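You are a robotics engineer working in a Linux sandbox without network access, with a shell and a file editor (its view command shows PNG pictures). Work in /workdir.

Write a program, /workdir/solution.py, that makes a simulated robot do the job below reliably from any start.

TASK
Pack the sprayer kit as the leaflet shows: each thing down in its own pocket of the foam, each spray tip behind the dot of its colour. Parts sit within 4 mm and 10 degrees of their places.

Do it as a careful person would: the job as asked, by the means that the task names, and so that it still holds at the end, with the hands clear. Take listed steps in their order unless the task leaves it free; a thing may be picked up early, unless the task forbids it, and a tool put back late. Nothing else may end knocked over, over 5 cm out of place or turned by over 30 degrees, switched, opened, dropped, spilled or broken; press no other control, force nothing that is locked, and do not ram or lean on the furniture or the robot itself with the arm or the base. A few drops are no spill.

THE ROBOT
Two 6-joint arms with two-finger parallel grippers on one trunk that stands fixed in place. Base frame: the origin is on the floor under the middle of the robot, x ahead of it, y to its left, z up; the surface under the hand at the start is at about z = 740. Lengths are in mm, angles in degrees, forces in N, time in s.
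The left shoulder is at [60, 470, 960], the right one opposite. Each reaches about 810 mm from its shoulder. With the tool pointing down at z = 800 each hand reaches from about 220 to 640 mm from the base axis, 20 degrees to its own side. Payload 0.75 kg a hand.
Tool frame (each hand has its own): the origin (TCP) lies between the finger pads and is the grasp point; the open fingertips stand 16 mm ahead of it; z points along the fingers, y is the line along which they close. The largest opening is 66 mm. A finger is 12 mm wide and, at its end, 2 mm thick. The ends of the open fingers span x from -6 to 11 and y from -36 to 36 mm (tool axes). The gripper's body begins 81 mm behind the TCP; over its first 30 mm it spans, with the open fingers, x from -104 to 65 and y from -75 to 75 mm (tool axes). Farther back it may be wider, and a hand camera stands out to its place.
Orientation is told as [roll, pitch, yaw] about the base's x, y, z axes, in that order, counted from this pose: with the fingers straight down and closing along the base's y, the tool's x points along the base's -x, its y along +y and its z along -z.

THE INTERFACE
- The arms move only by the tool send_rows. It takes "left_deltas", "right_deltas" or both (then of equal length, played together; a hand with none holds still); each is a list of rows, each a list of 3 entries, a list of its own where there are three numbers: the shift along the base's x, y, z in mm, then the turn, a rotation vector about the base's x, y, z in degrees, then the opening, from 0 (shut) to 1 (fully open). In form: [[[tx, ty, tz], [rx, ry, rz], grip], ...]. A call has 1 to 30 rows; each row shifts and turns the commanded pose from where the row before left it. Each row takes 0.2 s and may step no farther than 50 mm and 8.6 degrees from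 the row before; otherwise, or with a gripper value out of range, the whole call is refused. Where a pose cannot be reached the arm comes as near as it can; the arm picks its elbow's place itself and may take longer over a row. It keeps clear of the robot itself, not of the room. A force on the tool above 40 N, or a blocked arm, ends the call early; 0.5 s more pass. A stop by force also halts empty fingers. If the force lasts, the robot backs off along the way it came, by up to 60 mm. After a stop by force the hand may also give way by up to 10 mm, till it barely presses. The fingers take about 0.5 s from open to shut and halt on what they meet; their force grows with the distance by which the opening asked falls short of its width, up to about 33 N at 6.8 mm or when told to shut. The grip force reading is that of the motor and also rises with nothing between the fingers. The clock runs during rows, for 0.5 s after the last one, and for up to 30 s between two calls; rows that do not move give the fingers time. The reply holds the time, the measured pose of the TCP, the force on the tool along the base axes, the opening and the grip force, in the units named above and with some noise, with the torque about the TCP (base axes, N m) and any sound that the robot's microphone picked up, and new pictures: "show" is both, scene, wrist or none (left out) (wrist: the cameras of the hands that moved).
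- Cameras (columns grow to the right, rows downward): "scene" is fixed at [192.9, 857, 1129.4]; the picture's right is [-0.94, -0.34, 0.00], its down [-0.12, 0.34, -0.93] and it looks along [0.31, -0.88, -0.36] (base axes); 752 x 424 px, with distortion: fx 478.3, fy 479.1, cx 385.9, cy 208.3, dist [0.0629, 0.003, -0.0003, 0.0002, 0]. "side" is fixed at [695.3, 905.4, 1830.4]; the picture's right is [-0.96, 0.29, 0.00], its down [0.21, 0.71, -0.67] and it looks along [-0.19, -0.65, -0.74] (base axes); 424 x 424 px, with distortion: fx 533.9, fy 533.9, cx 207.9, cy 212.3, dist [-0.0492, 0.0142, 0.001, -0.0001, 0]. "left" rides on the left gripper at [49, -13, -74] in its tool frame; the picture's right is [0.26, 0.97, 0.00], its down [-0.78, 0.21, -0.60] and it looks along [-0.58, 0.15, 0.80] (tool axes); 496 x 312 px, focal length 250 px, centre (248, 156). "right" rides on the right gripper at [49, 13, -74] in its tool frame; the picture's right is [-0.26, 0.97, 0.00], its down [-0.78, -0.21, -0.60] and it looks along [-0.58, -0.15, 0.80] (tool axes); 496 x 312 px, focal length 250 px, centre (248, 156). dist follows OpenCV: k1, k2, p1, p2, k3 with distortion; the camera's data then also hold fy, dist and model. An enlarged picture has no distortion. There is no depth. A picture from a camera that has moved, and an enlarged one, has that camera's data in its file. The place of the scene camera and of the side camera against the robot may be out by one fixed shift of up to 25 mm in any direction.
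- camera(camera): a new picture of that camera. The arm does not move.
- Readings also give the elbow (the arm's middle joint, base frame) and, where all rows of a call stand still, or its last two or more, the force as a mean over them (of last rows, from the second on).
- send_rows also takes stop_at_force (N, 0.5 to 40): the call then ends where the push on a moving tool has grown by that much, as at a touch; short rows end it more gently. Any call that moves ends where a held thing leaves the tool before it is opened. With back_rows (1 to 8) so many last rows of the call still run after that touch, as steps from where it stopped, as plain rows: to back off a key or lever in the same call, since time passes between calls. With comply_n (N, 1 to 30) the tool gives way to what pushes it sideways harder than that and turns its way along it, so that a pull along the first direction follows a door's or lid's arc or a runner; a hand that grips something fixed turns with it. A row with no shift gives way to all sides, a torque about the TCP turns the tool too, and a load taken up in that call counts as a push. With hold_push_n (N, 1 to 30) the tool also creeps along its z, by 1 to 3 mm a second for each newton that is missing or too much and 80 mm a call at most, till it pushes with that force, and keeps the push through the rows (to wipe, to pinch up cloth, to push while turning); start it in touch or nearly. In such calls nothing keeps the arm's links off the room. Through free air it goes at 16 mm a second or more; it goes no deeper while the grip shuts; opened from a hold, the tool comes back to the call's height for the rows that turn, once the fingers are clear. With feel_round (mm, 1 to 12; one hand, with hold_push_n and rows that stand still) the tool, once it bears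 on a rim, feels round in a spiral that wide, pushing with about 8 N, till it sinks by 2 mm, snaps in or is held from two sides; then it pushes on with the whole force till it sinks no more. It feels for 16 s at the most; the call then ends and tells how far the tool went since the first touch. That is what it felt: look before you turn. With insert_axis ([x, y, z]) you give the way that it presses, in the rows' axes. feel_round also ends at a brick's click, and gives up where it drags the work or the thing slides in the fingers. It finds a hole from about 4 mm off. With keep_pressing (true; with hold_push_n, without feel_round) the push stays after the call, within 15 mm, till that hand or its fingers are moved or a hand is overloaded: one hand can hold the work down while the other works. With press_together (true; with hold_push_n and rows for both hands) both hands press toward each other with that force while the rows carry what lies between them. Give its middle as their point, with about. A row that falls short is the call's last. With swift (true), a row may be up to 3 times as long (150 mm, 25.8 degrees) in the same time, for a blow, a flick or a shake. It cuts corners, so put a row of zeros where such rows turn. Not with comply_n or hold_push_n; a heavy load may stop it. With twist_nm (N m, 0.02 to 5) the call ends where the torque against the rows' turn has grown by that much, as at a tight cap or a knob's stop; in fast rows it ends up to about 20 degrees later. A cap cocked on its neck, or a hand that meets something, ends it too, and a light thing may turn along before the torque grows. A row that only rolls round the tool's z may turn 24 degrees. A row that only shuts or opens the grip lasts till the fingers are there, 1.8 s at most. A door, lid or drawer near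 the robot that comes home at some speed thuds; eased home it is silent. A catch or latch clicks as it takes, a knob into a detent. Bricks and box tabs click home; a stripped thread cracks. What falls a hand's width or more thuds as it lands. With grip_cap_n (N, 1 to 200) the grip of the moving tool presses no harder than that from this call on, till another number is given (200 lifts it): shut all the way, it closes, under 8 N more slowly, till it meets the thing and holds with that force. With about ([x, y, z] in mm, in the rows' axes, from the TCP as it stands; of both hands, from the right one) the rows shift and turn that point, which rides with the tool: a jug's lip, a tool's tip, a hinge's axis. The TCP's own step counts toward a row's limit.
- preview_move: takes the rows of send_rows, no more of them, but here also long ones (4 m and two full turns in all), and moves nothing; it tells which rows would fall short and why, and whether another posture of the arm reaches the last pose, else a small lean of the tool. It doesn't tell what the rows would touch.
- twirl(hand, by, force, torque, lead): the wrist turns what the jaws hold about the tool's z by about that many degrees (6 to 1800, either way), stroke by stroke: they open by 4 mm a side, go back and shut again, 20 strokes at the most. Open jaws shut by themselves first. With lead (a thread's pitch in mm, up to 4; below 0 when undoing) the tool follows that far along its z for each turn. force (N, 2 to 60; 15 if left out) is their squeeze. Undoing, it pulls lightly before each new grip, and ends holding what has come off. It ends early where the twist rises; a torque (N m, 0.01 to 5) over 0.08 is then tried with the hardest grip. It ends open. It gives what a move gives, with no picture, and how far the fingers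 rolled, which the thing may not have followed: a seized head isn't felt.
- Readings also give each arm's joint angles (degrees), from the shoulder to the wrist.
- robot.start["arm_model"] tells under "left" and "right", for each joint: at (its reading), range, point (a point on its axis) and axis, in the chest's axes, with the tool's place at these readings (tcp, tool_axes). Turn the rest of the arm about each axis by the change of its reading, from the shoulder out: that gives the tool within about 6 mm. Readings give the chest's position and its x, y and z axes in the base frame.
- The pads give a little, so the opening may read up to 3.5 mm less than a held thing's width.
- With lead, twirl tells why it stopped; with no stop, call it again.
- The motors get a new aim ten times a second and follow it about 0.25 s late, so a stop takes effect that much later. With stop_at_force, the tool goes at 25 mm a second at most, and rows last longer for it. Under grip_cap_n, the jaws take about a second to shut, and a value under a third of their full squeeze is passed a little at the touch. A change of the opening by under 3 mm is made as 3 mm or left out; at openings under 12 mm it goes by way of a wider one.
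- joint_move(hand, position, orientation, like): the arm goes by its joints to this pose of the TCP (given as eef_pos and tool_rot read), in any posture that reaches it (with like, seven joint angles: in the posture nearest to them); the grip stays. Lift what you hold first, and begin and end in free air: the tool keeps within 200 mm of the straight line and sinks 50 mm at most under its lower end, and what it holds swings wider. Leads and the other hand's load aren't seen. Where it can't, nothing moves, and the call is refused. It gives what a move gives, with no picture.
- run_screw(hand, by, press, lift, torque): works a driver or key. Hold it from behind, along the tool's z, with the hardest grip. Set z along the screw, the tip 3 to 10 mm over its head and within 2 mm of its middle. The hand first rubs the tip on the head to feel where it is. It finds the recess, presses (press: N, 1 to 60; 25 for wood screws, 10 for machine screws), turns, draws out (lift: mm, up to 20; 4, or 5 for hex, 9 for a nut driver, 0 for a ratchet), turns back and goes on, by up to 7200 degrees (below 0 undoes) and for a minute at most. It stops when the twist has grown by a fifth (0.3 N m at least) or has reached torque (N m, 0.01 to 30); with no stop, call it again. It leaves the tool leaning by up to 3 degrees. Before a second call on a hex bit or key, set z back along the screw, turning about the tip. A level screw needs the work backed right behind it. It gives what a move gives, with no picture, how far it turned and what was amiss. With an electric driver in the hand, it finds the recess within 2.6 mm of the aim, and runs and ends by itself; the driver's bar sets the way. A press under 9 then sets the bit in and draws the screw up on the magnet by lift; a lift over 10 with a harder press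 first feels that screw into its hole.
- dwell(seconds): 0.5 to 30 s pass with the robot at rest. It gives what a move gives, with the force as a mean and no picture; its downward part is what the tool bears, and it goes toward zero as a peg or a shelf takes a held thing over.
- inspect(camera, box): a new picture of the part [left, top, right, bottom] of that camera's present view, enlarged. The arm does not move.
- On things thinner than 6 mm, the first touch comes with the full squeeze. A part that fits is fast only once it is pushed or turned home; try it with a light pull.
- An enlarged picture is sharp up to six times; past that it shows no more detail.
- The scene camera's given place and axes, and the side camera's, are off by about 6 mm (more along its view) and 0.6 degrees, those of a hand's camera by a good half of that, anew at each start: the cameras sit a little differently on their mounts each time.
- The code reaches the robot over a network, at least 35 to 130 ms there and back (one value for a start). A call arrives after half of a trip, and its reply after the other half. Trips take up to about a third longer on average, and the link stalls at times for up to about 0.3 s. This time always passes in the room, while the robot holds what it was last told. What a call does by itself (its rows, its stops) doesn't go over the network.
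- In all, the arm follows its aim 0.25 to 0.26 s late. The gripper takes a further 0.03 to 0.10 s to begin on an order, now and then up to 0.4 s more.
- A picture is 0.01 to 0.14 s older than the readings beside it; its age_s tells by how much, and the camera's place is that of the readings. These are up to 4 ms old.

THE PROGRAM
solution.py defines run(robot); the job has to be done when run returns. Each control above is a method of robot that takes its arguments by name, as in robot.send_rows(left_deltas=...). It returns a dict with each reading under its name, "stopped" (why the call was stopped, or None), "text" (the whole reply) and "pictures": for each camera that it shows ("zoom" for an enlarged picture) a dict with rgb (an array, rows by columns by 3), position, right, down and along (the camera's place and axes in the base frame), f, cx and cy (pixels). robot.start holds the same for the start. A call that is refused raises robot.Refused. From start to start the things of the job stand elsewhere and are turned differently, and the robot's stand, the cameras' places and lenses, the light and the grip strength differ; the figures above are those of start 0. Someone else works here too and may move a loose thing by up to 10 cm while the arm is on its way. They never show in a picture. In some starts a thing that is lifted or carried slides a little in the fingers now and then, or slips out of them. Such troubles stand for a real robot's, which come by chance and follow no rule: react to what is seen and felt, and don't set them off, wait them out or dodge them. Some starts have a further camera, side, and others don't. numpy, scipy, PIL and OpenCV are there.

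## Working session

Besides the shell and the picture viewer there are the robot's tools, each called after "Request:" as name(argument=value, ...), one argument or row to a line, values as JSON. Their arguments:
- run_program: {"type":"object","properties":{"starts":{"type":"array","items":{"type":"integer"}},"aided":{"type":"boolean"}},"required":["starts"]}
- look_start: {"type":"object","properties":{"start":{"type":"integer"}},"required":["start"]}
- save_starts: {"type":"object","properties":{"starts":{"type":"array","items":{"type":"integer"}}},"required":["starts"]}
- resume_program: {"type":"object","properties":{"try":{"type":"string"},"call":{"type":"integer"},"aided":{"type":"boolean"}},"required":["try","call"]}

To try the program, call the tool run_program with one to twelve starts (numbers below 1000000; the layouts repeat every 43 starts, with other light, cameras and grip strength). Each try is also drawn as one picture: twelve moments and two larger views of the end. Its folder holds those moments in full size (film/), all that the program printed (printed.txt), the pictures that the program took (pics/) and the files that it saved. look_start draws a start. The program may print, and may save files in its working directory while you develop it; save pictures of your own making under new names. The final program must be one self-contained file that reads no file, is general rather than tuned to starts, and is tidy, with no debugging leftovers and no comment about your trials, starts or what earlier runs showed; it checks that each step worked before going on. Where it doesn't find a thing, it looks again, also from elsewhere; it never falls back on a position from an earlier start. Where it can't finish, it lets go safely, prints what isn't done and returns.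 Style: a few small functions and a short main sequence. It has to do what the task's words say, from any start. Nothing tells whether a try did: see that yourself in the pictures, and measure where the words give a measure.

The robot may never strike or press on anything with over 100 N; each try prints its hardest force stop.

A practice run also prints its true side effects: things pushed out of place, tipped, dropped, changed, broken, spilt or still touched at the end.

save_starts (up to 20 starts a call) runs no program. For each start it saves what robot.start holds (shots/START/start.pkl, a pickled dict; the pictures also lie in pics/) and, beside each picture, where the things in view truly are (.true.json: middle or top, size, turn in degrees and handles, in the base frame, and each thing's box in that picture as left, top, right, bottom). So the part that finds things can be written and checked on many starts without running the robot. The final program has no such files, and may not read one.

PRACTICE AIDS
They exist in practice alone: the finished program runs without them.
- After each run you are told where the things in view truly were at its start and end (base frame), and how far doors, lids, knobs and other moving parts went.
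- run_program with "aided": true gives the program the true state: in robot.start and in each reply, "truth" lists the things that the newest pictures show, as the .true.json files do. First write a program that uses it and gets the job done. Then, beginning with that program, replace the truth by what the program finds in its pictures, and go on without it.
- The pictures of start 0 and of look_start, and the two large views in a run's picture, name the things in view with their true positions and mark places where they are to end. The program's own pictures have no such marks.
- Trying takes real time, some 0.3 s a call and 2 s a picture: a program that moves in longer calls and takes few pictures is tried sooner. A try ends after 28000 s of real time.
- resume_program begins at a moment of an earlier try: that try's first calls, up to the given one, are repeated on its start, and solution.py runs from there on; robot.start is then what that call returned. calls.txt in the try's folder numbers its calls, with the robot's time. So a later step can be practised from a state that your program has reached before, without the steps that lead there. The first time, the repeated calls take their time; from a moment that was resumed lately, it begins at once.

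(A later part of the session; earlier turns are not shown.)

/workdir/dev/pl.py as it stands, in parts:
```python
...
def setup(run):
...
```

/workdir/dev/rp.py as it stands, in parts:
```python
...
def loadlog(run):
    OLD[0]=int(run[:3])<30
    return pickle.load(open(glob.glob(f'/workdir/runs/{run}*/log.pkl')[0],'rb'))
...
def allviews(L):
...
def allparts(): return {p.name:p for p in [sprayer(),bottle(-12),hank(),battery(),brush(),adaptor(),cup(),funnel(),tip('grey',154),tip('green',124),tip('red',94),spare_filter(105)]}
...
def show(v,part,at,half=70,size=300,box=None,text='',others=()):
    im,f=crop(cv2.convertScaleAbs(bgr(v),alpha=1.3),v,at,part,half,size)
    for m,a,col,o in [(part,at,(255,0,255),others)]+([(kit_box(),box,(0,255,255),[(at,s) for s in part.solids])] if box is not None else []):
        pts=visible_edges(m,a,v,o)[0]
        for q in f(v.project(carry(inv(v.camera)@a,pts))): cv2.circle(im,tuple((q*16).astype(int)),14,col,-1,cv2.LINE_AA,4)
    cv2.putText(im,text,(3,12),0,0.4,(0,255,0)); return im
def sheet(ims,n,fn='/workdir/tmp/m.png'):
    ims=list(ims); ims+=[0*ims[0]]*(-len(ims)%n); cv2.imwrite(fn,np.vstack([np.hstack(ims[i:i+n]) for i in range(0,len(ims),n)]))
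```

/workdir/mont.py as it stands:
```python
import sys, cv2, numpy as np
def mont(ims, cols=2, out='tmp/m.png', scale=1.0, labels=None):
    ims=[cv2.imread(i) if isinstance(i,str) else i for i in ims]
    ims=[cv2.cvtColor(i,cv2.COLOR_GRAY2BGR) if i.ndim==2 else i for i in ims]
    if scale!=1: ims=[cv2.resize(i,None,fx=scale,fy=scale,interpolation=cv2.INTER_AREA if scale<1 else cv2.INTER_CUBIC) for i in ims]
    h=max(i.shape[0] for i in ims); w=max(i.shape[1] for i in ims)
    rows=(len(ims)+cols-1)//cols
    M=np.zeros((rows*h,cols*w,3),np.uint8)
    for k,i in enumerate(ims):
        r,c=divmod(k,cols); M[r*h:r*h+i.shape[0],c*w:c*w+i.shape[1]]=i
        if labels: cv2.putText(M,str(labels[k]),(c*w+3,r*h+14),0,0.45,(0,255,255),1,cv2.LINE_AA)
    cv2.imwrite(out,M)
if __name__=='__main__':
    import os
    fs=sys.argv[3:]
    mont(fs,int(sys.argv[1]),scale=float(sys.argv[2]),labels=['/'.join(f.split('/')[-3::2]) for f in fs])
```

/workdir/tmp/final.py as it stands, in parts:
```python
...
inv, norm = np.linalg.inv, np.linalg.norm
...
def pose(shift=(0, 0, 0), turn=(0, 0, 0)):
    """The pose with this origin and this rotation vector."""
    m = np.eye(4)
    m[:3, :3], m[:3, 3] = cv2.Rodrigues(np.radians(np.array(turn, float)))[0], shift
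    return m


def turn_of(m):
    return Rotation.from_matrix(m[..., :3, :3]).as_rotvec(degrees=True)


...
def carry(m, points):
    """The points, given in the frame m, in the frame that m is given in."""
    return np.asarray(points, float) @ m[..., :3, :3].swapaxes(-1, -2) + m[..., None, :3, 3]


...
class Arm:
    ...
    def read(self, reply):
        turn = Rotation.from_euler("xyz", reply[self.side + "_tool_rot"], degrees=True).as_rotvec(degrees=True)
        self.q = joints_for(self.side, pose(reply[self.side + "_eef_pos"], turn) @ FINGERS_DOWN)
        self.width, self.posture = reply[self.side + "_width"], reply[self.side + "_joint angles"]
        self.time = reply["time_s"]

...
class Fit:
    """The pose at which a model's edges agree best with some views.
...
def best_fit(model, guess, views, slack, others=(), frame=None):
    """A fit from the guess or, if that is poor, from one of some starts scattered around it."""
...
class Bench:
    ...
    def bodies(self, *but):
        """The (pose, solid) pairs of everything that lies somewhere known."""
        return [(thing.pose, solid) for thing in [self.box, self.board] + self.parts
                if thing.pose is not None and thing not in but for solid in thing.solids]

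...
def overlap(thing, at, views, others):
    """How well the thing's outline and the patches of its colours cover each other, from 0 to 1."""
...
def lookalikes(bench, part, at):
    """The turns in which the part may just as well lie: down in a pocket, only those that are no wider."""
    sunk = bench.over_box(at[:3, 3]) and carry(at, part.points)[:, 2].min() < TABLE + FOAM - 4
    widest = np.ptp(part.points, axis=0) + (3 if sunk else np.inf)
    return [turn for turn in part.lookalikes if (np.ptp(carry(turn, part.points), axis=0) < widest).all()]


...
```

```bash
cd /workdir; cut -c1-260 tmp/s2.txt; for r in 040_start279 040_start316; do grep -v "^  close\|^  held\|^     (\|^  box \|^  grip\|^  rivals\|^  find\|^  check\|tries 1 " runs/$r/say.txt | cut -c1-110 | head -40; done
```

```text
038_start229 3 7 1 [446. -53.] 88 bottl:DRAG[-35.  20.] l6/35  brush:DRAG[40.  0.] l0/0 @0,0 r15/35  cpu 62
036_start22 7 3 0 [562. -74.] 171 spray:DRAG[-35.  20.] l15/38 @37,3 r15/37  bottl:DRAG[-40.   0.] l0/5 @0,0 l12/45  brush:l0/0 @0,0 l38/45  cpu 67
036_start20 -1 0 0 [ 497. -106.] 179 brush:DRAG[-40.  69.] l4/35  cpu 20
037_start222 -2 -3 1 [465. -22.] 86 spray:DRAG[-35.  20.] l25/27  bottl:DRAG[-35. -20.] l3/20  batte:r26/15  brush:DRAG[  0. 120.] l6/35  cpu 48
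039_start274 1 3 1 [631. -47.] 94 spray:LANE[-120.    0.](343)ASIDE bottle 0/100 DRAG[-120.    0.] l10/38 @37,3 r10/7  hank:LANE[ 0. 80.](inf)ASIDE brush 0/100 DRAG[ 0. 80.] l14/35  batte:LANE[  0. 160.](326)ASIDE brush 0/100 DRAG[  0. 160.] r0/0 @0,0 l15/30  
038_start233 7 5 1 [ 465. -101.] 89 hank:DRAG[-35.  20.] l17/35  batte:(123)ASIDE red tip 0/41 r68/31  brush:DRAG[ 20. -35.] l0/0 @0,0 r10/35  cpu 50
036_start24 -2 7 1 [464.  29.] 97 batte:r0/0 @0,0 l64/30  brush:DRAG[-104.   60.] l20/20  cpu 41
037_start221 -1 0 1 [445.  10.] 94 batte:r70/35  brush:DRAG[-60. 104.] l3/25  cpu 43
036_start25 4 3 0 [473.  -6.] 4 hank:DRAG[-20. -35.] l0/0 @0,0 r12/25  batte:DRAG[20. 35.] r8/20  brush:DRAG[ 0. 80.] l3/25  cpu 64
038_start227 3 -7 1 [ 430. -107.] 83  cpu 38
039_start273 -3 -1 1 [521.  26.] -91  cpu 9
038_start234 1 3 0 [510.  55.] -88  cpu 8
037_start217 6 2 1 [ 455. -110.] 93 hank:DRAG[-35.  20.] l10/35  batte:r30/16  cpu 29
038_start226 0 -2 1 [511. -10.] 87 spray:DRAG[-20.  35.] l2/2 @0,3 l18/37  hank:DRAG[-20.  35.] l10/25  batte:DRAG[-80.   0.] r25/35  adapt:DRAG[-20. -35.] r17/40  tip:DRAG[ -0. -40.] r11/40  cpu 63
038_start225 2 5 1 [439.  23.] 91 batte:r72/35  adapt:DRAG[-35. -20.] r20/40  tip:DRAG[-40.   0.] r12/40  filte:r49/40  cpu 50
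038_start228 1 6 0 [550.  53.] -91  cpu 9
037_start215 0 0 1 [548. -59.] 87 spray:DRAG[-40.   0.] l9/38 @37,3 r8/8  bottl:DRAG[-40.   0.] l9/30  hank:DRAG[-35.  20.] l11/35  tip:DRAG[ -0. -40.] r6/30  cpu 70
036_start23 0 2 0 [434.  -3.] 5 hank:DRAG[-60. 104.] l8/30  cpu 36
038_start232 6 -1 0 [514. -96.] -81 spray:DRAG[-20.  35.] l26/28  bottl:DRAG[40.  0.] l0/0 @0,0 r2/25  cpu 34
038_start224 0 3 1 [437.  28.] 91 hank:l31/10  batte:r11/15 @0,0 l34/32  brush:DRAG[-40.  69.] l6/45 @0,90 l7/55  funne:r31/45  cpu 62
037_start220 -1 5 1 [469. -29.] 91 hank:DRAG[-35.  20.] l84/15  batte:r70/32  cpu 44
036_start21 -6 -5 0 [509. -65.] -89  cpu 13
037_start218 3 0 0 [438. -77.] -85 batte:r68/28  cpu 12
037_start219 1 3 1 [496.  -1.] -178 batte:DRAG[40.  0.] r4/15 @0,0 l13/25  brush:l44/35  cpu 30
037_start223 4 -4 1 [432. -25.] -99 filte:r26/45  cpu 8
038_start216 1 6 0 [431.  88.] -90  cpu 9
24 rms 0.67 box [569.6 -15. ] -89.36256905854299
sprayer left cost 18 total 18 lean 38  
bottle left cost 0 total 48 lean 0 ('stop', array([370. , 104.1, 740. ]), 0) 
bottle right cost 8 total 8 lean 40  
bottle left cost 0 total 43 lean 0 ('stop', array([378. ,  58.1, 740. ]), 0) 
bottle right cost 3 total 3 lean 25  
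cable hank left cost 0 total 43 lean 0 ('stop', array([368.,  36., 740.]), 0) 
cable hank right cost 3 total 3 lean 15  
battery right cost 10 total 10 lean 20  
brush left cost 3 total 3 lean 25  
adaptor right cost 5 total 5 lean 20  
  tries 99
TROUBLE the adaptor does not go into its pocket 
  tries 99
TROUBLE the adaptor does not go into its pocket 
adaptor right cost 5 total 5 lean 21  
  tries 7 spare 2.2
cup right cost 3 total 3 lean 30  
funnel right cost 4 total 4 lean 35  
  tries 99
TROUBLE the funnel does not go into its pocket 
  tries 4 spare 0.0
grey tip right cost 2 total 2 lean 25  
green tip right cost 3 total 3 lean 30  
red tip right cost 2 total 2 lean 25  
filter right cost 2 total 2 lean 25  
filter right cost 2 total 2 lean 25  
brush left cost 23 total 23 lean 3  
TROUBLE the brush is no longer held so that it can be set in 
brush left cost 3 total 3 lean 25  
  tries 4 spare 0.9
23 rms 0.63 box [551.1  35.4] 89.38738776831292
sprayer left cost 2 total 342 lean 3 ('stop', array([564.7, 549.1, 737.2]), 3) 
drag [-34.6  20.    0. ] left cost 2 [ 61.6 132.5  65.3]
sprayer left cost 2 total 56 lean 3 ('stop', array([579.2, 540.6, 737.2]), 3) 
sprayer left cost 14 total 14 lean 37  
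bottle left cost 0 total 44 lean 5 ('stop', array([536.1, 350.1, 740. ]), 0) 
bottle left cost 4 total 4 lean 35  
bottle left cost 2 total 2 lean 25  
cable hank left cost 1026 total inf lean 45  
drag [-40.   0.   0.] left cost 0 [ -0.8 132.5  65. ]
cable hank left cost 7 total 7 lean 25  
battery right cost 4 total 189 lean 35 ('stop', array([492. ,  38. , 799.4]), 0) 
drag [ 0. 80.  0.] left cost 2 [177.5  13.4  65.3]
battery right cost 1 total 54 lean 15 ('stop', array([ 378., -106.,  740.]), 0) 
battery left cost 13 total 13 lean 30  
brush left cost 1027 total inf lean 50  
drag [-34.6  20.    0. ] left cost 1 [ 61.6 132.5  65.3]
brush left cost 5 total 5 lean 35  
adaptor right cost 1 total 44 lean 20 ('stop', array([380., -62., 740.]), 0) 
adaptor left cost 3 total 3 lean 25  
  tries 99
TROUBLE the adaptor does not go into its pocket 
  tries 6 spare 0.0
cup right cost 0 total 42 lean 0 ('stop', array([378., -64., 740.]), 0) 
cup left cost 2 total 2 lean 25  
funnel right cost 3 total 45 lean 30 ('stop', array([378., -58., 740.]), 0) 
funnel left cost 3 total 3 lean 20  
grey tip right cost 0 total 42 lean 0 ('stop', array([368., -88., 740.]), 0) 
grey tip left cost 2 total 2 lean 25  
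green tip right cost 0 total 43 lean 5 ('stop', array([364., -86., 740.]), 0) 
green tip left cost 2 total 2 lean 25  
red tip right cost 0 total 43 lean 10 ('stop', array([364., -92., 740.]), 0) 
red tip left cost 2 total 2 lean 25  
filter right cost 2 total 44 lean 25 ('stop', array([362., -74., 740.]), 0) 
filter left cost 3 total 3 lean 21  
filter right cost 5 total 48 lean 41 ('stop', array([392., -78., 740.]), 0) 
filter left cost 3 total 3 lean 25  
drag [ 107.6 -125.5    0. ] left cost 0 [150.  132.5  64.5]
```

```bash
cd /workdir && grep -c "FAIL\|NOSTOP\|ENDLESS" tmp/s1.txt tmp/s2.txt; cat > tmp/e3.py <<'E'
exec(open('/workdir/dev/rp.py').read())
P=allparts(); import collections
S=collections.defaultdict(list)
for f in sorted(glob.glob('runs/03[6-9]*/log.pkl')+glob.glob('runs/04*/log.pkl')):
    r=f.split('/')[1]; L=[l for l in loadlog(r) if l[0]=='note']; hist=collections.defaultdict(list)
    for l in L:
        if l[1]=='grip': hist[l[2][0]].append('G')
        if l[1]=='check':
            n=l[2][0]; p=P[n]; best=None
            seats=[p.seat] if n not in('bottle','filter') else [p.seat,pose((62 if n=='bottle' else 40,0,0))@p.seat]
            for seat in seats:
                errors=inv(l[2][5]@seat)@l[2][2]@p.twins; e=errors[norm(turn_of(errors),axis=1).argmin()]
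                shift,rise=carry(e,[p.middle])[0]-p.middle,(carry(e,p.points)-p.points)[:,2].max()
                x=(norm(shift),rise,norm(turn_of(e)),*shift)
                if best is None or x[0]<best[0]: best=x
            hist[n].append(best)
    for n,h in hist.items():
        ok=lambda x:x!='G' and x[0]<3.3 and x[1]<4 and x[2]<12
        if h[-1]!='G': S[n].append(h[-1][:3])
        if n in('bottle','filter'): continue
        for a,b in zip(h,h[1:]):
            if ok(a) and b!='G' and not ok(b): print(r,n,' '.join(x if x=='G' else '(%.1f %.1f %.0f|%.1f %.1f %.1f)'%x if x[0]<20 else '-' for x in h))
for n,v in S.items(): print(n,np.percentile(v,[50,90,100],axis=0).T.round(1).tolist())
E
python3 tmp/e3.py
```

```text
tmp/s1.txt:0
tmp/s2.txt:0
037_start221 battery G (0.6 0.8 1|-0.4 0.1 0.5) (0.5 4.7 180|-0.5 -0.0 0.2) (0.8 0.8 1|-0.6 -0.1 0.5)
038_start227 funnel G (2.0 1.3 1|-1.6 0.8 1.0) (3.4 3.6 6|-0.5 3.3 0.7) (1.7 1.9 2|-1.2 0.1 1.2)
038_start233 battery G (0.8 1.3 5|-0.6 -0.3 0.4) (0.9 5.2 180|-0.6 -0.4 0.6) (1.1 1.2 6|-0.8 -0.7 0.3)
038_start234 battery G (1.0 1.1 3|-0.9 0.2 0.4) (1.0 3.0 180|-0.8 0.2 0.6) (0.8 1.2 2|-0.4 0.3 0.6)
039_start274 battery G (1.3 1.0 1|1.1 -0.3 0.7) (0.7 2.9 179|0.4 -0.0 0.5) (0.8 0.9 1|0.5 0.0 0.6)
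039_start274 funnel G (1.2 1.4 1|-0.2 -0.7 0.9) (4.0 4.4 8|1.0 -3.8 0.5) (3.2 4.2 7|-3.0 -0.6 1.2) G (1.0 0.8 2|-0.9 0.3 0.0)
040_start279 battery G (1.2 1.0 1|0.1 1.0 0.7) (0.8 1.7 180|-0.3 0.7 0.1) (1.3 1.4 1|-0.1 0.7 1.1)
040_start279 brush G (1.0 1.1 4|0.8 0.2 0.4) (1.2 17.3 178|1.2 0.1 0.3) (1.2 17.5 177|1.2 0.0 0.5) G - G (1.0 0.5 2|-1.0 0.1 0.3)
040_start316 funnel G - G (1.4 1.0 0|-1.1 0.2 0.9) (4.0 4.1 7|-3.9 0.1 0.9) (1.4 1.5 1|-0.9 0.0 1.0)
040_start317 battery G (0.8 2.0 4|-0.6 -0.1 0.5) (0.8 2.7 180|-0.5 -0.1 0.6) (0.9 1.3 4|-0.7 -0.4 0.5)
sprayer [[1.8, 2.3, 2.5], [1.9, 2.9, 3.8], [0.5, 1.0, 1.3]]
bottle [[1.0, 1.5, 1.7], [0.0, 0.6, 1.4], [0.8, 1.2, 1.9]]
cable hank [[1.4, 1.9, 317.1], [0.1, 1.3, 3.2], [2.5, 4.7, 90.1]]
battery [[1.2, 1.6, 2.0], [1.1, 1.4, 2.0], [2.4, 4.8, 5.8]]
brush [[1.2, 1.7, 386.8], [0.9, 1.6, 2.2], [2.9, 6.7, 47.2]]
adaptor [[1.0, 1.5, 712.4], [0.6, 1.0, 15.7], [1.2, 2.5, 112.9]]
cup [[1.1, 1.5, 1.6], [0.7, 0.9, 1.1], [1.0, 1.6, 1.8]]
funnel [[1.4, 2.3, 3.2], [1.5, 3.3, 3.9], [1.8, 5.5, 7.3]]
grey tip [[1.5, 1.7, 2.0], [1.0, 1.3, 1.4], [0.7, 1.2, 1.8]]
green tip [[1.3, 1.5, 1.6], [1.1, 1.3, 1.4], [0.9, 1.5, 2.5]]
red tip [[1.4, 1.6, 2.0], [1.2, 1.5, 1.6], [0.9, 1.4, 2.1]]
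filter [[0.8, 1.1, 346.0], [0.4, 0.7, 12.0], [0.9, 1.9, 32.5]]
```

```bash
cd /workdir && grep -B1 "check brush" runs/040_start279/say.txt | cut -c1-100; cat > tmp/c6.py <<'E'
exec(open('/workdir/dev/pl.py').read())
run,name=sys.argv[1:3]; ks=list(map(int,sys.argv[3:]))
L=loadlog(run); b=setup(run); b2,V=allviews(L); b.arms=b2.arms
F=[(i,l[2]) for i,l in enumerate(L) if l[0]=='note' and l[1]=='check' and l[2][0]==name]; ims=[]
for k in ks:
    i,f=F[k]; views=[v for v in V if v.i<i][-len(f[3]):]
    for v,o in zip(views,f[3]): v.offset=o
    for p,at in zip(b.parts,f[4]): p.pose=at
    b.box.pose=f[5]; t=[p for p in b.parts if p.name==name][0]; others=b.bodies(t)
    fit = best_fit(t, t.pose, views, (3, 3, 5, 8, 8, 3), others)
    R=[fit] + [Fit(t, fit.pose @ turn, views, (3, 3, 3, 5, 5, 3), (4, 2, 1, 1), others) for turn in lookalikes(b, t, fit.pose)]
    print([(r.count,r.seen,round(r.quality,2),round(overlap(t,r.pose,views,others),2),round(overlap(t,r.pose,views,()),2)) for r in R])
    for r in R[:2]: ims+=[show(v,t,r.pose,70,220,others=others) for v in views[:3]]
sheet(ims,6)
E
python3 tmp/c6.py 040_start279 brush 0 1 2
```

```text
  rivals [22. 21.]
  check brush q 0.94 n 232 [ 0.2 -0.8  0.4  0.5 -3.6 -0.2 -0.1]
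--
  rivals [21. 25.]
  check brush q 0.93 n 269 [-0.  -0.4 -0.3  2.1  3.2  0.2  0.1]
--
  rivals [35. 47.]
  check brush q 0.94 n 500 [-0.2 -0.5 -0.2  2.2  5.7  0.  -0. ]
--
  rivals [137. 361. 117.]
  check brush q 0.96 n 424 [-0.  -0.   0.1 -1.9 -0.6 -0.6 -0.1]
--
  rivals [26. 23.]
  check brush q 0.93 n 275 [ 0.1  1.   0.3  0.1  1.5 -0.1 -0. ]
[(232, 247, 0.94, np.float64(0.0), np.float64(0.74)), (232, 258, 0.9, np.float64(0.0), np.float64(0.39))]
[(227, 246, 0.92, np.float64(0.0), np.float64(0.67)), (269, 290, 0.93, np.float64(0.0), np.float64(0.34))]
[(385, 422, 0.91, np.float64(0.0), np.float64(0.72)), (500, 532, 0.94, np.float64(0.0), np.float64(0.38))]
```

View /workdir/tmp/m.png

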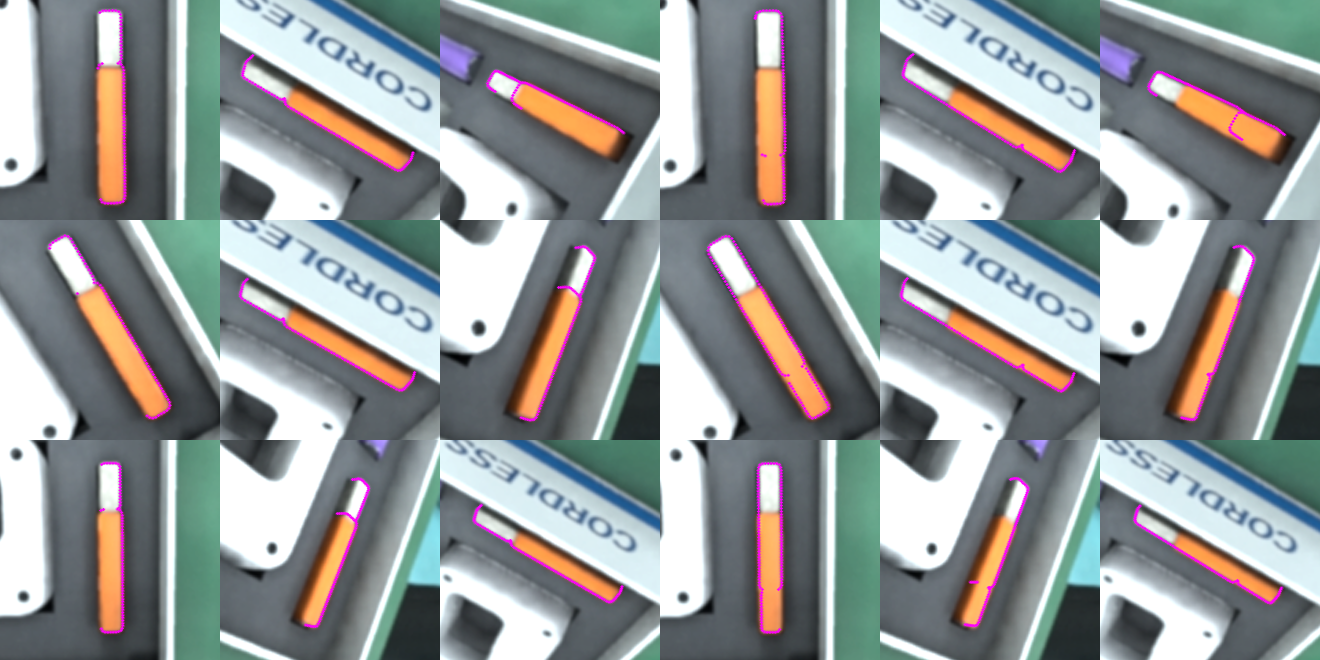

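```bash
cd /workdir; ls; wc -l dev/m*.py; cat dev/m7_find.py
```

```text
build.sh
dev
final.sh
mont.py
old
pics
runs
shots
solution.py
start0
tmp
   68 dev/m0_head.py
  146 dev/m1_arm.py
  125 dev/m2_shapes.py
  194 dev/m3_kit.py
  178 dev/m4_vision.py
   83 dev/m5_motion.py
  274 dev/m6_bench.py
  130 dev/m7_find.py
  196 dev/m8_plan.py
  369 dev/m9_work.py
 1763 total


# ---------------------------------------------------------------- finding the parts

DBG = []  # DEV
CONVINCING = 0.75


def overlap(thing, at, views, others):
    """How well the thing's outline and the patches of its colours cover each other, from 0 to 1."""
    both, either, height = 0, 0, carry(at, [thing.middle])[0, 2]
    for view in views:
        painted = {colour: view.painted(shade(colour, height)) for colour in {solid.colour for solid in thing.coloured}}
        shapes = {colour: view.covered([(at, solid) for solid in thing.solids if solid.colour == colour], 1)
                  for colour in painted}
        inside, clear = np.any([*shapes.values()], 0), view.unblocked(others)
        near = cv2.distanceTransform((~inside).astype(np.uint8), cv2.DIST_L2, 3) < 0.4 * np.sqrt(inside.sum())
        both += (np.any([shapes[colour] & painted[colour] for colour in painted], 0) & clear).sum()
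        either += ((inside | near & painted[thing.colour]) & clear).sum()
    return both / max(either, 30)


def possible(bench, thing, at):
    """Whether there is room for the thing at this pose."""
    hard = [(place, solid) for place, solid in bench.bodies(thing, bench.board) if solid.colour != "foam"]
    return intrusion(carry(at, thing.skin), hard) < 5 and carry(at, thing.points)[:, 2].min() > TABLE - 8


def candidates(bench, thing, views, level):
    """Where the thing may lie, as (merit, pose) pairs: flat on the table, or anyhow at about this level."""
    others, colours = bench.bodies(thing), ("light", "white" if thing.colour == "grey" else thing.colour)
    known = ROBOT + [body for body in bench.bodies(thing, bench.board) if level == TABLE or body[1].colour in colours]
    for rough in scan(thing, views, known, bench.may_hold(thing, level == TABLE), level):
        middle, slack = carry(rough, [thing.middle])[0], max(6, thing.radius / 8)
        trust = (1 - tilt(rough) / 600) * 0.6 ** sum(norm((middle - mirage)[:2]) < 12 for mirage in thing.mirages)
        nearest = by_sight(thing, rough, views, others)[:4]
        for guess in rough, about(middle, (0, 0, 180)) @ rough:
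            if level == TABLE:
                guess = raised(guess, bench.level_at(middle) - TABLE)
                fit = Fit(thing, guess, nearest, (10, 10, 0.1, 0.1, 0.1, 10), (10, 6, 4, 2, 1), others)
            else:
                fit = best_fit(thing, guess, nearest, (slack, slack, 10, 12, 12, 10), others)
            DBG.append((fit.quality, fit.count, overlap(thing, fit.pose, nearest, known), possible(bench, thing, fit.pose)))  # DEV
            proof = 1 if level == TABLE else possible(bench, thing, fit.pose) * min(fit.count / 200, 1)
            yield fit.quality ** 2 * overlap(thing, fit.pose, nearest, known) * trust * proof, fit.pose


def find(bench, thing, views, levels=(TABLE,)):
    """Give the thing the best pose that these views offer; tells whether that is good enough."""
    found = [pair for level in levels for pair in candidates(bench, thing, views, level)]
    merit, best = max(found + [(0, None)], key=lambda pair: pair[0])
    say("  find", thing.name, "%.2f" % merit, None if best is None else (carry(best, [thing.middle])[0], round(tilt(best))), np.sort([m for m, _ in found])[::-1][:6].round(2).tolist())  # DEV
    note("find", thing.name, best, len(views), [p.pose for p in bench.parts], bench.box.pose, getattr(thing, "last_place", None), (bench.parts + [thing]).index(thing))  # DEV
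    thing.pose = best if merit > 0.22 else None
    return thing.pose is not None


def search(bench, place, shows):
    """Look around a place, then all over the table, till the views pass this test; tells whether they did."""
    place = np.append(place[:2], TABLE + 20)
    return shows(look_with_either(bench, place, 320, 4)) or shows(survey(bench, 380))


def locate(bench, part):
    """Look for a lost part, on the table and in the box."""
    part.doubtful = True
    if not search(bench, part.last_place, lambda views: find(bench, part, views, (TABLE, TABLE + 32, TABLE + 58))):
        part.mirages.clear()
        raise Trouble(f"the {part.name} is not to be seen")


def read_dots(bench, views):
    """The tips' colours in the order of the dots, from left to right."""
    def share(colour, x):
        dot = [(bench.box.pose, Solid(None, np.vstack([ring(3, z, x, DOTS_Y) for z in (FOAM, FOAM + 0.1)])))]
        return sum((view.painted(colour) & view.covered(dot, 1) & view.unblocked()).sum() for view in views)

    shares = {(colour, x): share(colour, x) for colour in TIP_COLOURS for x in TIPS_X}
    return max(itertools.permutations(TIP_COLOURS), key=lambda order: sum(map(shares.get, zip(order, TIPS_X))))


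def lookalikes(bench, part, at):
    """The turns in which the part may just as well lie: down in a pocket, only those that are no wider."""
    sunk = bench.over_box(at[:3, 3]) and carry(at, part.points)[:, 2].min() < TABLE + FOAM - 4
    widest = np.ptp(part.points, axis=0) + (3 if sunk else np.inf)
    return [turn for turn in part.lookalikes if (np.ptp(carry(turn, part.points), axis=0) < widest).all()]


def refit(bench, part, views):
    """The best fit near the part's pose, or that of a lookalike if the views clearly speak for it."""
    others = bench.bodies(part)
    fit = best_fit(part, part.pose, views, (3, 3, 5, 8, 8, 3), others)
    if fit.quality < CONVINCING:
        fit = max(fit, best_fit(part, part.pose, views, (8, 8, 8, 20, 20, 10), others), key=lambda fit: fit.quality)
    rivals = [fit] + [Fit(part, fit.pose @ turn, views, (3, 3, 3, 5, 5, 3), (4, 2, 1, 1), others)
                      for turn in lookalikes(bench, part, fit.pose)]
    merits = [rival.count * rival.quality * (0.1 + overlap(part, rival.pose, views, others)) for rival in rivals]
    if part.lookalikes: say("  rivals", np.round(merits))  # DEV
    return fit if merits[0] > 0.85 * max(merits) else rivals[np.argmax(merits)]


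def check(bench, part):
    """Measure from several sides how a part lies; in the box, look again before believing that it lies wrong."""
    from_box, boxed = inv(bench.box.pose) @ part.pose, bench.over_box(part.place)
    for distance, count in ((148, 3), (180, 5)):
        part.pose = bench.box.pose @ from_box
        views = look_with_either(bench, part.place, distance + part.radius, count)
        for view, box in [(view, box_as_seen(bench, view)) for view in views if boxed]:
            view.offset = bench.box.pose @ inv(box)
        fit = refit(bench, part, views)
        say("  check", part.name, "q %.2f n %d" % (fit.quality, fit.count), fit.change)  # DEV
        note("check", part.name, part.pose, fit.pose, [view.offset for view in views], [p.pose for p in bench.parts], bench.box.pose)  # DEV
        part.pose = fit.pose
        if fit.quality > CONVINCING and (seated(bench, part) or not boxed):
            break
    poor = fit.quality < max(CONVINCING - 0.05 * part.losses, 0.55) or overlap(part, part.pose, views, ()) < 0.08
    if poor or boxed and not possible(bench, part, part.pose):
        part.lose("does not lie as expected", mirage=True)
    part.doubtful, part.checked = False, True


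def seated(bench, part):
    """Whether the part lies in its pocket, with room to spare on what the job allows."""
    if part.pose is None:
        return False
    errors = inv(bench.box.pose @ part.seat) @ part.pose @ part.twins
    error = errors[norm(turn_of(errors), axis=1).argmin()]
    shift, rise = carry(error, [part.middle])[0] - part.middle, (carry(error, part.points) - part.points)[:, 2].max()
    return bool(norm(shift) < 3.3 and rise < 4 and norm(turn_of(error)) < 12)
```

```bash
cd /workdir; cat dev/m9_work.py
```

```text
# ---------------------------------------------------------------- picking and putting

def reach(arm, tool, tolerance=1.5):
    """Go to a nearby pose, and again if the arm comes to rest off it."""
    for allowed in tolerance * np.array([1, 1.3, 1.6, 2]):
        arm.step(arm.joints(tool))
        if norm((arm.tool - tool)[:3, 3]) < allowed and norm(turn_of(inv(arm.tool) @ tool)) < allowed / 2.5:
            return


def rise(arm, height):
    """Go straight up or, at full stretch, as nearly so as leaning the shoulder back does."""
    target = arm.joints(raised(arm.tool, height))
    arm.step(target if target[2] > 24 else arm.q + LEAN_BACK * np.degrees(height / (2 * FOREARM)))


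def lower(arm, tool):
    """Creep down to this pose, or till the hand sinks no further; tells how far short it ends.

    The first move takes up the joints' friction, so that a halt after it is a touch."""
    trace = "(%.1f %.1f %.1f)" % (*(tool - arm.tool)[:3, 3],)  # DEV
    rise(arm, -3)
    gaps = [arm.tool[2, 3] - tool[2, 3]]
    while gaps[-1] > 1 and 2 * len(gaps) < gaps[0] - gaps[-1] + 16 and (len(gaps) < 5 or gaps[-5] > gaps[-1] + 1):
        trace += "(%.1f %.1f %.1f)" % (*(tool - arm.tool)[:3, 3],)  # DEV
        arm.nudge([*(0.5 * (tool - arm.tool)[:2, 3]), -2])
        gaps.append(arm.tool[2, 3] - tool[2, 3])
    say("    ", trace, (tool - arm.tool)[:3, 3], turn_of(tool @ inv(arm.tool)))  # DEV
    return gaps[-1]


def lookout(arm, tool, height, terrain):
    """A pose at this height over a grasp, from which the camera has the grasp in the middle of its picture."""
    heading = unit(np.cross(tool[:3, 1], UP))
    shifts = grid(np.arange(-1.2, 1.3, 0.2) * height, (-30, -15, 0, 15, 30)).reshape(-1, 2)
    tools = np.array([pose(height * UP + ahead * heading + aside * tool[:3, 1]) @ tool for ahead, aside in shifts])
    seen = carry(inv(tools @ arm.lens), [tool[:3, 3]])[:, 0]
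    costs = pose_costs(arm, tools, terrain) + 100 * (unit(seen)[:, 1] + 0.1) ** 2 + abs(shifts[:, 1]) / 3
    return tools[costs.argmin()]


def look_closely(bench, arm, part):
    """Correct the part's pose from a picture taken near it."""
    fit = best_fit(part, part.pose, [snap(arm)], (6, 6, 0.8, 1, 1, 6), bench.bodies(part))
    say("  close q %.2f n %d" % (fit.quality, fit.count), fit.change)  # DEV
    note("close", part.name, part.pose, fit.pose)  # DEV
    if fit.quality < 0.5:
        part.lose("is not where it was")
    if fit.quality < 0.78 and not part.checked:
        part.lose("needs a second look")
    part.pose = fit.pose


def straddle(arm, tool, width, terrain):
    """Bring the fingers down on both sides of what they are to grip, as wide apart as there is room for."""
    openings = np.minimum(width + GRASP_ROOM + np.arange(0, 17, 4), OPEN)
    arm.opening = min(openings, key=lambda opening: terrain.cost(tool, opening) - opening / 10)
    upward = unit(UP - tool[2, 1] * tool[:3, 1])
    reach(arm, pose(35 * upward) @ tool, 3)
    arm.step(arm.joints(pose(18 * upward) @ tool))
    reach(arm, tool)
    if norm((arm.tool - tool)[:3, 3]) > 5:
        arm.snags.append(arm.q)
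        raise Trouble(f"something is in the way of the {arm.side} hand")


def pick(bench, part, way):
    arm, grip, terrain = way.arm, way.grip, bench.terrain()
    take_turn(bench, arm)
    part.pose, arm.opening = way.start, OPEN
    travel(arm, lookout(arm, part.pose @ grip.tool, LIFT, terrain), terrain)
    look_closely(bench, arm, part)
    reach(arm, lookout(arm, part.pose @ grip.tool, 45, terrain), 4)
    look_closely(bench, arm, part)
    part.doubtful = True
    straddle(arm, part.pose @ grip.tool, grip.width, bench.terrain(part))
    arm.set_opening(0, grip_cap_n=part.squeeze)
    view, others = snap(arm), bench.bodies(part)
    fit = Fit(part, part.pose, [view], (0.3, 2, 0.1, 0.2, 0.2, 3), (3, 2, 1, 1), others, levelled(view.tool))
    say("  grip %.1f/%.1f q %.2f n %d" % (arm.width, grip.width, fit.quality, fit.count), fit.change, (inv(part.pose @ grip.tool) @ arm.tool)[:3, 3])  # DEV
    note("grip", part.name, part.pose, fit.pose)  # DEV
    if not -4 < arm.width - grip.width < 2:
        part.lose("is not properly between the fingers")
    arm.load, part.pose, part.held, part.width = part, None, inv(view.tool) @ fit.pose, grip.width
    rise(arm, LIFT)
    look_at_load(arm)


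def look_at_load(arm):
    """Notice whether the part has shifted in the fingers, the more readily after misses; gives the picture."""
    view, part = snap(arm), arm.load
    same = Fit(part, view.tool @ part.held, [view], (0.1,) * 6, (1, 1))
    moved = best_fit(part, view.tool @ part.held, [view], (5, 0.5, 5, 1.5, 10, 1.5), frame=view.tool)
    telling = moved.seen > 0.7 * len(visible_edges(part, moved.pose, view, ())[0])
    say("  held q %.2f n %d | q %.2f n %d" % (same.quality, same.count, moved.quality, moved.count), moved.change, telling)  # DEV
    note("held", part.name, same.pose, moved.pose)  # DEV
    if moved.quality > max(same.quality + (0.45 if not telling else 0.15 if part.tries < 2 else 0.06), 0.6):
        part.held = inv(view.tool) @ moved.pose
    return view


def examine_load(bench, arm):
    """Look at the load in front of the table, where a dark part shows, too."""
    rise(arm, LIFT)
    aside = pose((420, 0.7 * SHOULDER[arm.side][1], TABLE + 180))
    tools = aside @ np.array(ANY_SPIN) @ pose(turn=turn_of(arm.tool))
    travel(arm, tools[arm.strain(tools).argmin()], bench.terrain())
    look_at_load(arm)


def set_in(bench, arm, goal):
    """Lower the load into its pocket, trying along a spiral where it meets the foam; tells whether it went in."""
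    part, terrain, in_box = arm.load, bench.terrain(), inv(bench.box.pose) @ goal
    spare = min(terrain.depth(carry(raised(goal @ inv(part.held), -1), finger_skin(part.width + RELEASE_ROOM)))[0], 5)

    def aim():
        view, n = look_at_load(arm), part.tries % 12
        beside = spin(137.5 * n)[:3, 0] * 0.8 * np.sqrt(n) + (0, part.lead, 0)
        tool = box_as_seen(bench, view) @ pose(beside) @ in_box @ inv(part.held)
        if arm.strain(tool) >= 1000:
            part.tries += 1
            raise Trouble(f"the {part.name} is no longer held so that it can be set in")
        return tool

    tool = aim()
    for _ in range(3):
        reach(arm, raised(tool, part.depth + 18))
        tool = aim()
        arm.step(arm.joints(raised(tool, part.depth + 10)))
        short = lower(arm, raised(tool, spare))
        part.tries += 1
        if short < max(1.5, part.leeway - spare) and tilt(look_at_load(arm).tool @ part.held @ inv(goal)) < 10:
            say("  tries", part.tries, "spare %.1f" % spare)  # DEV
            part.pose = bench.box.pose @ in_box
            return True
    say("  tries 99")  # DEV
    return False


def set_down(bench, arm, goal):
    """Lower the load onto its stop."""
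    part, view = arm.load, look_at_load(arm)
    seen = box_as_seen(bench, view) @ inv(bench.box.pose) @ goal if bench.over_box(goal[:3, 3]) else goal
    reach(arm, raised(seen @ inv(part.held), 12))
    lower(arm, raised(seen @ inv(part.held), -3))
    part.pose = goal


def let_go(arm):
    """Stop pressing, open the fingers a little, and lift them clear before opening them fully."""
    part, arm.load = arm.load, None
    arm.step(arm.q)
    arm.set_opening(part.width + RELEASE_ROOM)
    rise(arm, 30)
    arm.opening = OPEN
    rise(arm, LIFT - 30)


def put(bench, arm):
    """Put the load into its pocket or at its stop. What keeps missing is given a stop, to be gripped anew."""
    part, goal = arm.load, destination(bench, arm)
    take_turn(bench, arm)
    travel(arm, raised(goal @ inv(part.held), LIFT), bench.terrain())
    if part.stop is not None:
        set_down(bench, arm, goal)
    elif not set_in(bench, arm, goal):
        examine_load(bench, arm)
        destination(bench, arm, regrip=part.tries // 3 % 2 == 0)
        raise Trouble(f"the {part.name} does not go into its pocket")
    let_go(arm)


def drag_box(bench, shift):
    """Slide the box over the table, by the place on its wall that lies in line with its middle."""
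    box, terrain = bench.box, bench.terrain()
    here = Holds(bench.arms, box, box.pose).among(terrain, GRASP_ROOM)
    here.costs += (np.cross(here.tools[..., :3, 3] - box.place, unit(shift))[..., 2] / 8) ** 2
    way = Carry(here, Holds(bench.arms, box, pose(shift) @ box.pose))
    say("drag", shift, way.arm.side, "cost %.0f" % way.cost, way.grip.tool[:3, 3])  # DEV
    if way.cost >= HOPELESS:
        raise Trouble("there is no hold on the box")
    arm, steps = way.arm, int(norm(shift) / 20) + 1
    take_turn(bench, arm)
    arm.opening = way.grip.width + GRASP_ROOM
    travel(arm, raised(box.pose @ way.grip.tool, 60), terrain)
    tool = box_as_seen(bench, snap(arm)) @ way.grip.tool
    straddle(arm, tool, way.grip.width, terrain)
    arm.set_opening(0, grip_cap_n=15)
    bench.box_lost = True
    for step in range(steps):
        arm.step(arm.joints(pose(shift * (step + 1) / steps) @ tool))
        bench.move_box(pose(shift / steps) @ box.pose)
    arm.set_opening(way.grip.width + GRASP_ROOM)
    rise(arm, 60)
    arm.opening = OPEN


# ---------------------------------------------------------------- the job

PATIENCE = 9000.0  # seconds on the robot's clock


def back_off(bench):
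    """After a mishap: notice a lost load, free empty fingers, and lift the hands."""
    for arm in bench.arms:
        if arm.load and arm.width < arm.load.width - 5:
            arm.load.last_place, arm.load = arm.tool[:3, 3], None
        if not arm.load and arm.opening == 0:
            arm.set_opening(arm.width + RELEASE_ROOM)
        if arm.tool[2, 3] < TABLE + LIFT + 30:
            rise(arm, TABLE + LIFT + 40 - arm.tool[2, 3])
        arm.opening = arm.opening if arm.load else OPEN


def persist(bench, step, *about_what, mishaps=8, until=PATIENCE):
    """Repeat a step for as long as it says that there is more to do, backing off after each mishap."""
    shaken = False
    for _ in range(5 * mishaps):
        if not mishaps or max(arm.time for arm in bench.arms) > until:
            return
        try:
            if shaken:
                back_off(bench)
            shaken = False
            if not step(bench, *about_what):
                return
        except (Trouble, bench.robot.Refused, ValueError, cv2.error) as trouble:
            print(trouble)
            say("TROUBLE", trouble, _tb.format_exc() if isinstance(trouble, ValueError) else "")  # DEV
            shaken, mishaps = True, mishaps - 1


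def tidy_up(bench):
    """Find the box again if need be, or set down what a hand holds; tells whether there was such a thing to do."""
    holding = [arm for arm in bench.arms if arm.load]
    if bench.box_lost:
        if not search(bench, bench.box.place, functools.partial(find_box, bench)):
            raise Trouble("the box is not to be seen")
        bench.box_lost = False
    elif holding:
        put(bench, holding[0])
    else:
        return False
    return True


def pack(bench, part, out_of=None):
    """Take the next step toward having this part in its pocket, or out of a zone; tells whether there was one."""
    if tidy_up(bench):
        return True
    if part.pose is None:
        locate(bench, part)
    elif part.doubtful:
        check(bench, part)
    elif seated(bench, part) or out_of and not out_of.takes_in(part, part.pose):
        return False
    else:
        advance(bench, part, out_of)
    return True


def set_aside(bench, part, zone):
    persist(bench, pack, part, zone, mishaps=3)
    if part in zone.occupants(bench):
        raise Trouble(f"the {part.name} is still in the way")


def slide_box(bench, shift):
    """Clear the box's lane of one part or, if it is clear, drag the box."""
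    blocking = in_lane(bench, shift)
    if blocking:
        set_aside(bench, blocking[0], lane(bench, shift))
    else:
        drag_box(bench, shift)


def advance(bench, part, out_of):
    """Pick the part up, unless it pays to slide the box or to set a neighbour aside first."""
    cost, way, part.stop = route(bench, part, out_of=out_of)
    say(part.name, way.arm.side, "cost %.0f total %.0f lean %.0f" % (way.cost, cost, tilt(way.start @ way.grip.tool @ FINGERS_DOWN)), "" if part.stop is None else ("stop", part.stop[:3, 3], round(tilt(part.stop))), "aside" if out_of else "")  # DEV
    neighbour = None if out_of else in_the_way(bench, part)
    shift = np.zeros(3) if out_of or neighbour else helpful_shift(bench, part, cost)
    if neighbour:
        set_aside(bench, neighbour, surroundings(part))
    elif shift.any():
        slide_box(bench, shift)
    elif way.cost < HOPELESS:
        pick(bench, part, way)
    elif holds_where_it_lies(bench, part).costs.min() < HOPELESS:
        raise Trouble(f"there is no way to carry the {part.name}")
    else:
        part.lose("offers no hold where it was seen", mirage=True)


def return_box(bench):
    """Slide the box back to where it stood."""
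    if tidy_up(bench):
        return True
    if norm(bench.box_home - bench.box.place) < 25:
        return False
    slide_box(bench, bench.box_home - bench.box.place)
    return True


def take_stock(bench):
    """Find the box, calibrate both arms on it, then find the parts."""
    for arm in bench.arms:
        arm.jump(arm.joints(park_pose(arm)))
    views, sightings = survey(bench, bench.dice.uniform(400, 430)), []
    if not find_box(bench, views):
        raise Trouble("the box is not to be seen")
    add_sightings(bench, by_sight(bench.box, bench.box.pose, views)[:8], sightings)
    map_table(bench, views)
    map_clutter(bench, views)
    for arm in bench.arms[::-1]:
        add_sightings(bench, study_box(bench, arm), sightings)
    say(len(sightings), "rms", calibrate(bench, sightings).std().round(2), "box", bench.box.pose[:2, 3], turn_of(bench.box.pose)[2])  # DEV
    note("cal", [(a.offsets, a.lens, a.foot) for a in bench.arms], bench.box.pose)  # DEV
    if any(sum(view.arm is arm for view, _ in sightings) < 4 for arm in bench.arms):
        raise Trouble("the box was not seen well enough")
    bench.box_home = bench.box.place
    tips = [tip(*pair) for pair in zip(read_dots(bench, [view for view, _ in sightings]), TIPS_X)]
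    bench.parts = [sprayer(), bottle(-12), bottle(50), hank(), battery(), brush(), adaptor(), cup(), funnel(),
                   *tips[::-1], spare_filter(105), spare_filter(145)]
    map_table(bench, views)
    find(bench, bench.board, views)
    map_clutter(bench, views)
    for part in sorted(bench.parts, key=lambda part: -part.radius):
        part.doubtful = find(bench, part, views) and tilt(part.pose) > 20
    map_clutter(bench, views)
    note("found", [t.pose for t in [bench.board] + bench.parts], bench.clutter, bench.bare)  # DEV


def clear_hands(bench):
    """Park both hands; what one still holds it first lowers onto whatever lies below."""
    for arm in bench.arms:
        if arm.load:
            lower(arm, raised(arm.tool, TABLE - arm.tool[2, 3]))
            arm.load = None
            arm.set_opening(OPEN)
            rise(arm, LIFT)
        travel(arm, park_pose(arm), bench.terrain())


def report(bench):
    left = [part.name for part in bench.parts if part.doubtful or not seated(bench, part)]
    if not bench.parts:
        print("Not done: the box was not found, so nothing is packed.")
    elif left:
        print("Not done: not known to lie in its pocket:", ", ".join(left))
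    elif norm(bench.box_home - bench.box.place) > 45:
        print("Not done: all is packed, but the box is not back in its place.")
    else:
        print("Done: each part was seen to lie in its pocket.")


def run(robot):
    bench = Bench(robot)
    persist(bench, take_stock, mishaps=3)
    for _ in range(2):
        for part in bench.parts:
            part.doubtful |= seated(bench, part)
            persist(bench, pack, part)
    if bench.parts:
        persist(bench, return_box, mishaps=3, until=1.2 * PATIENCE)
    persist(bench, clear_hands, mishaps=3, until=np.inf)
    report(bench)
```

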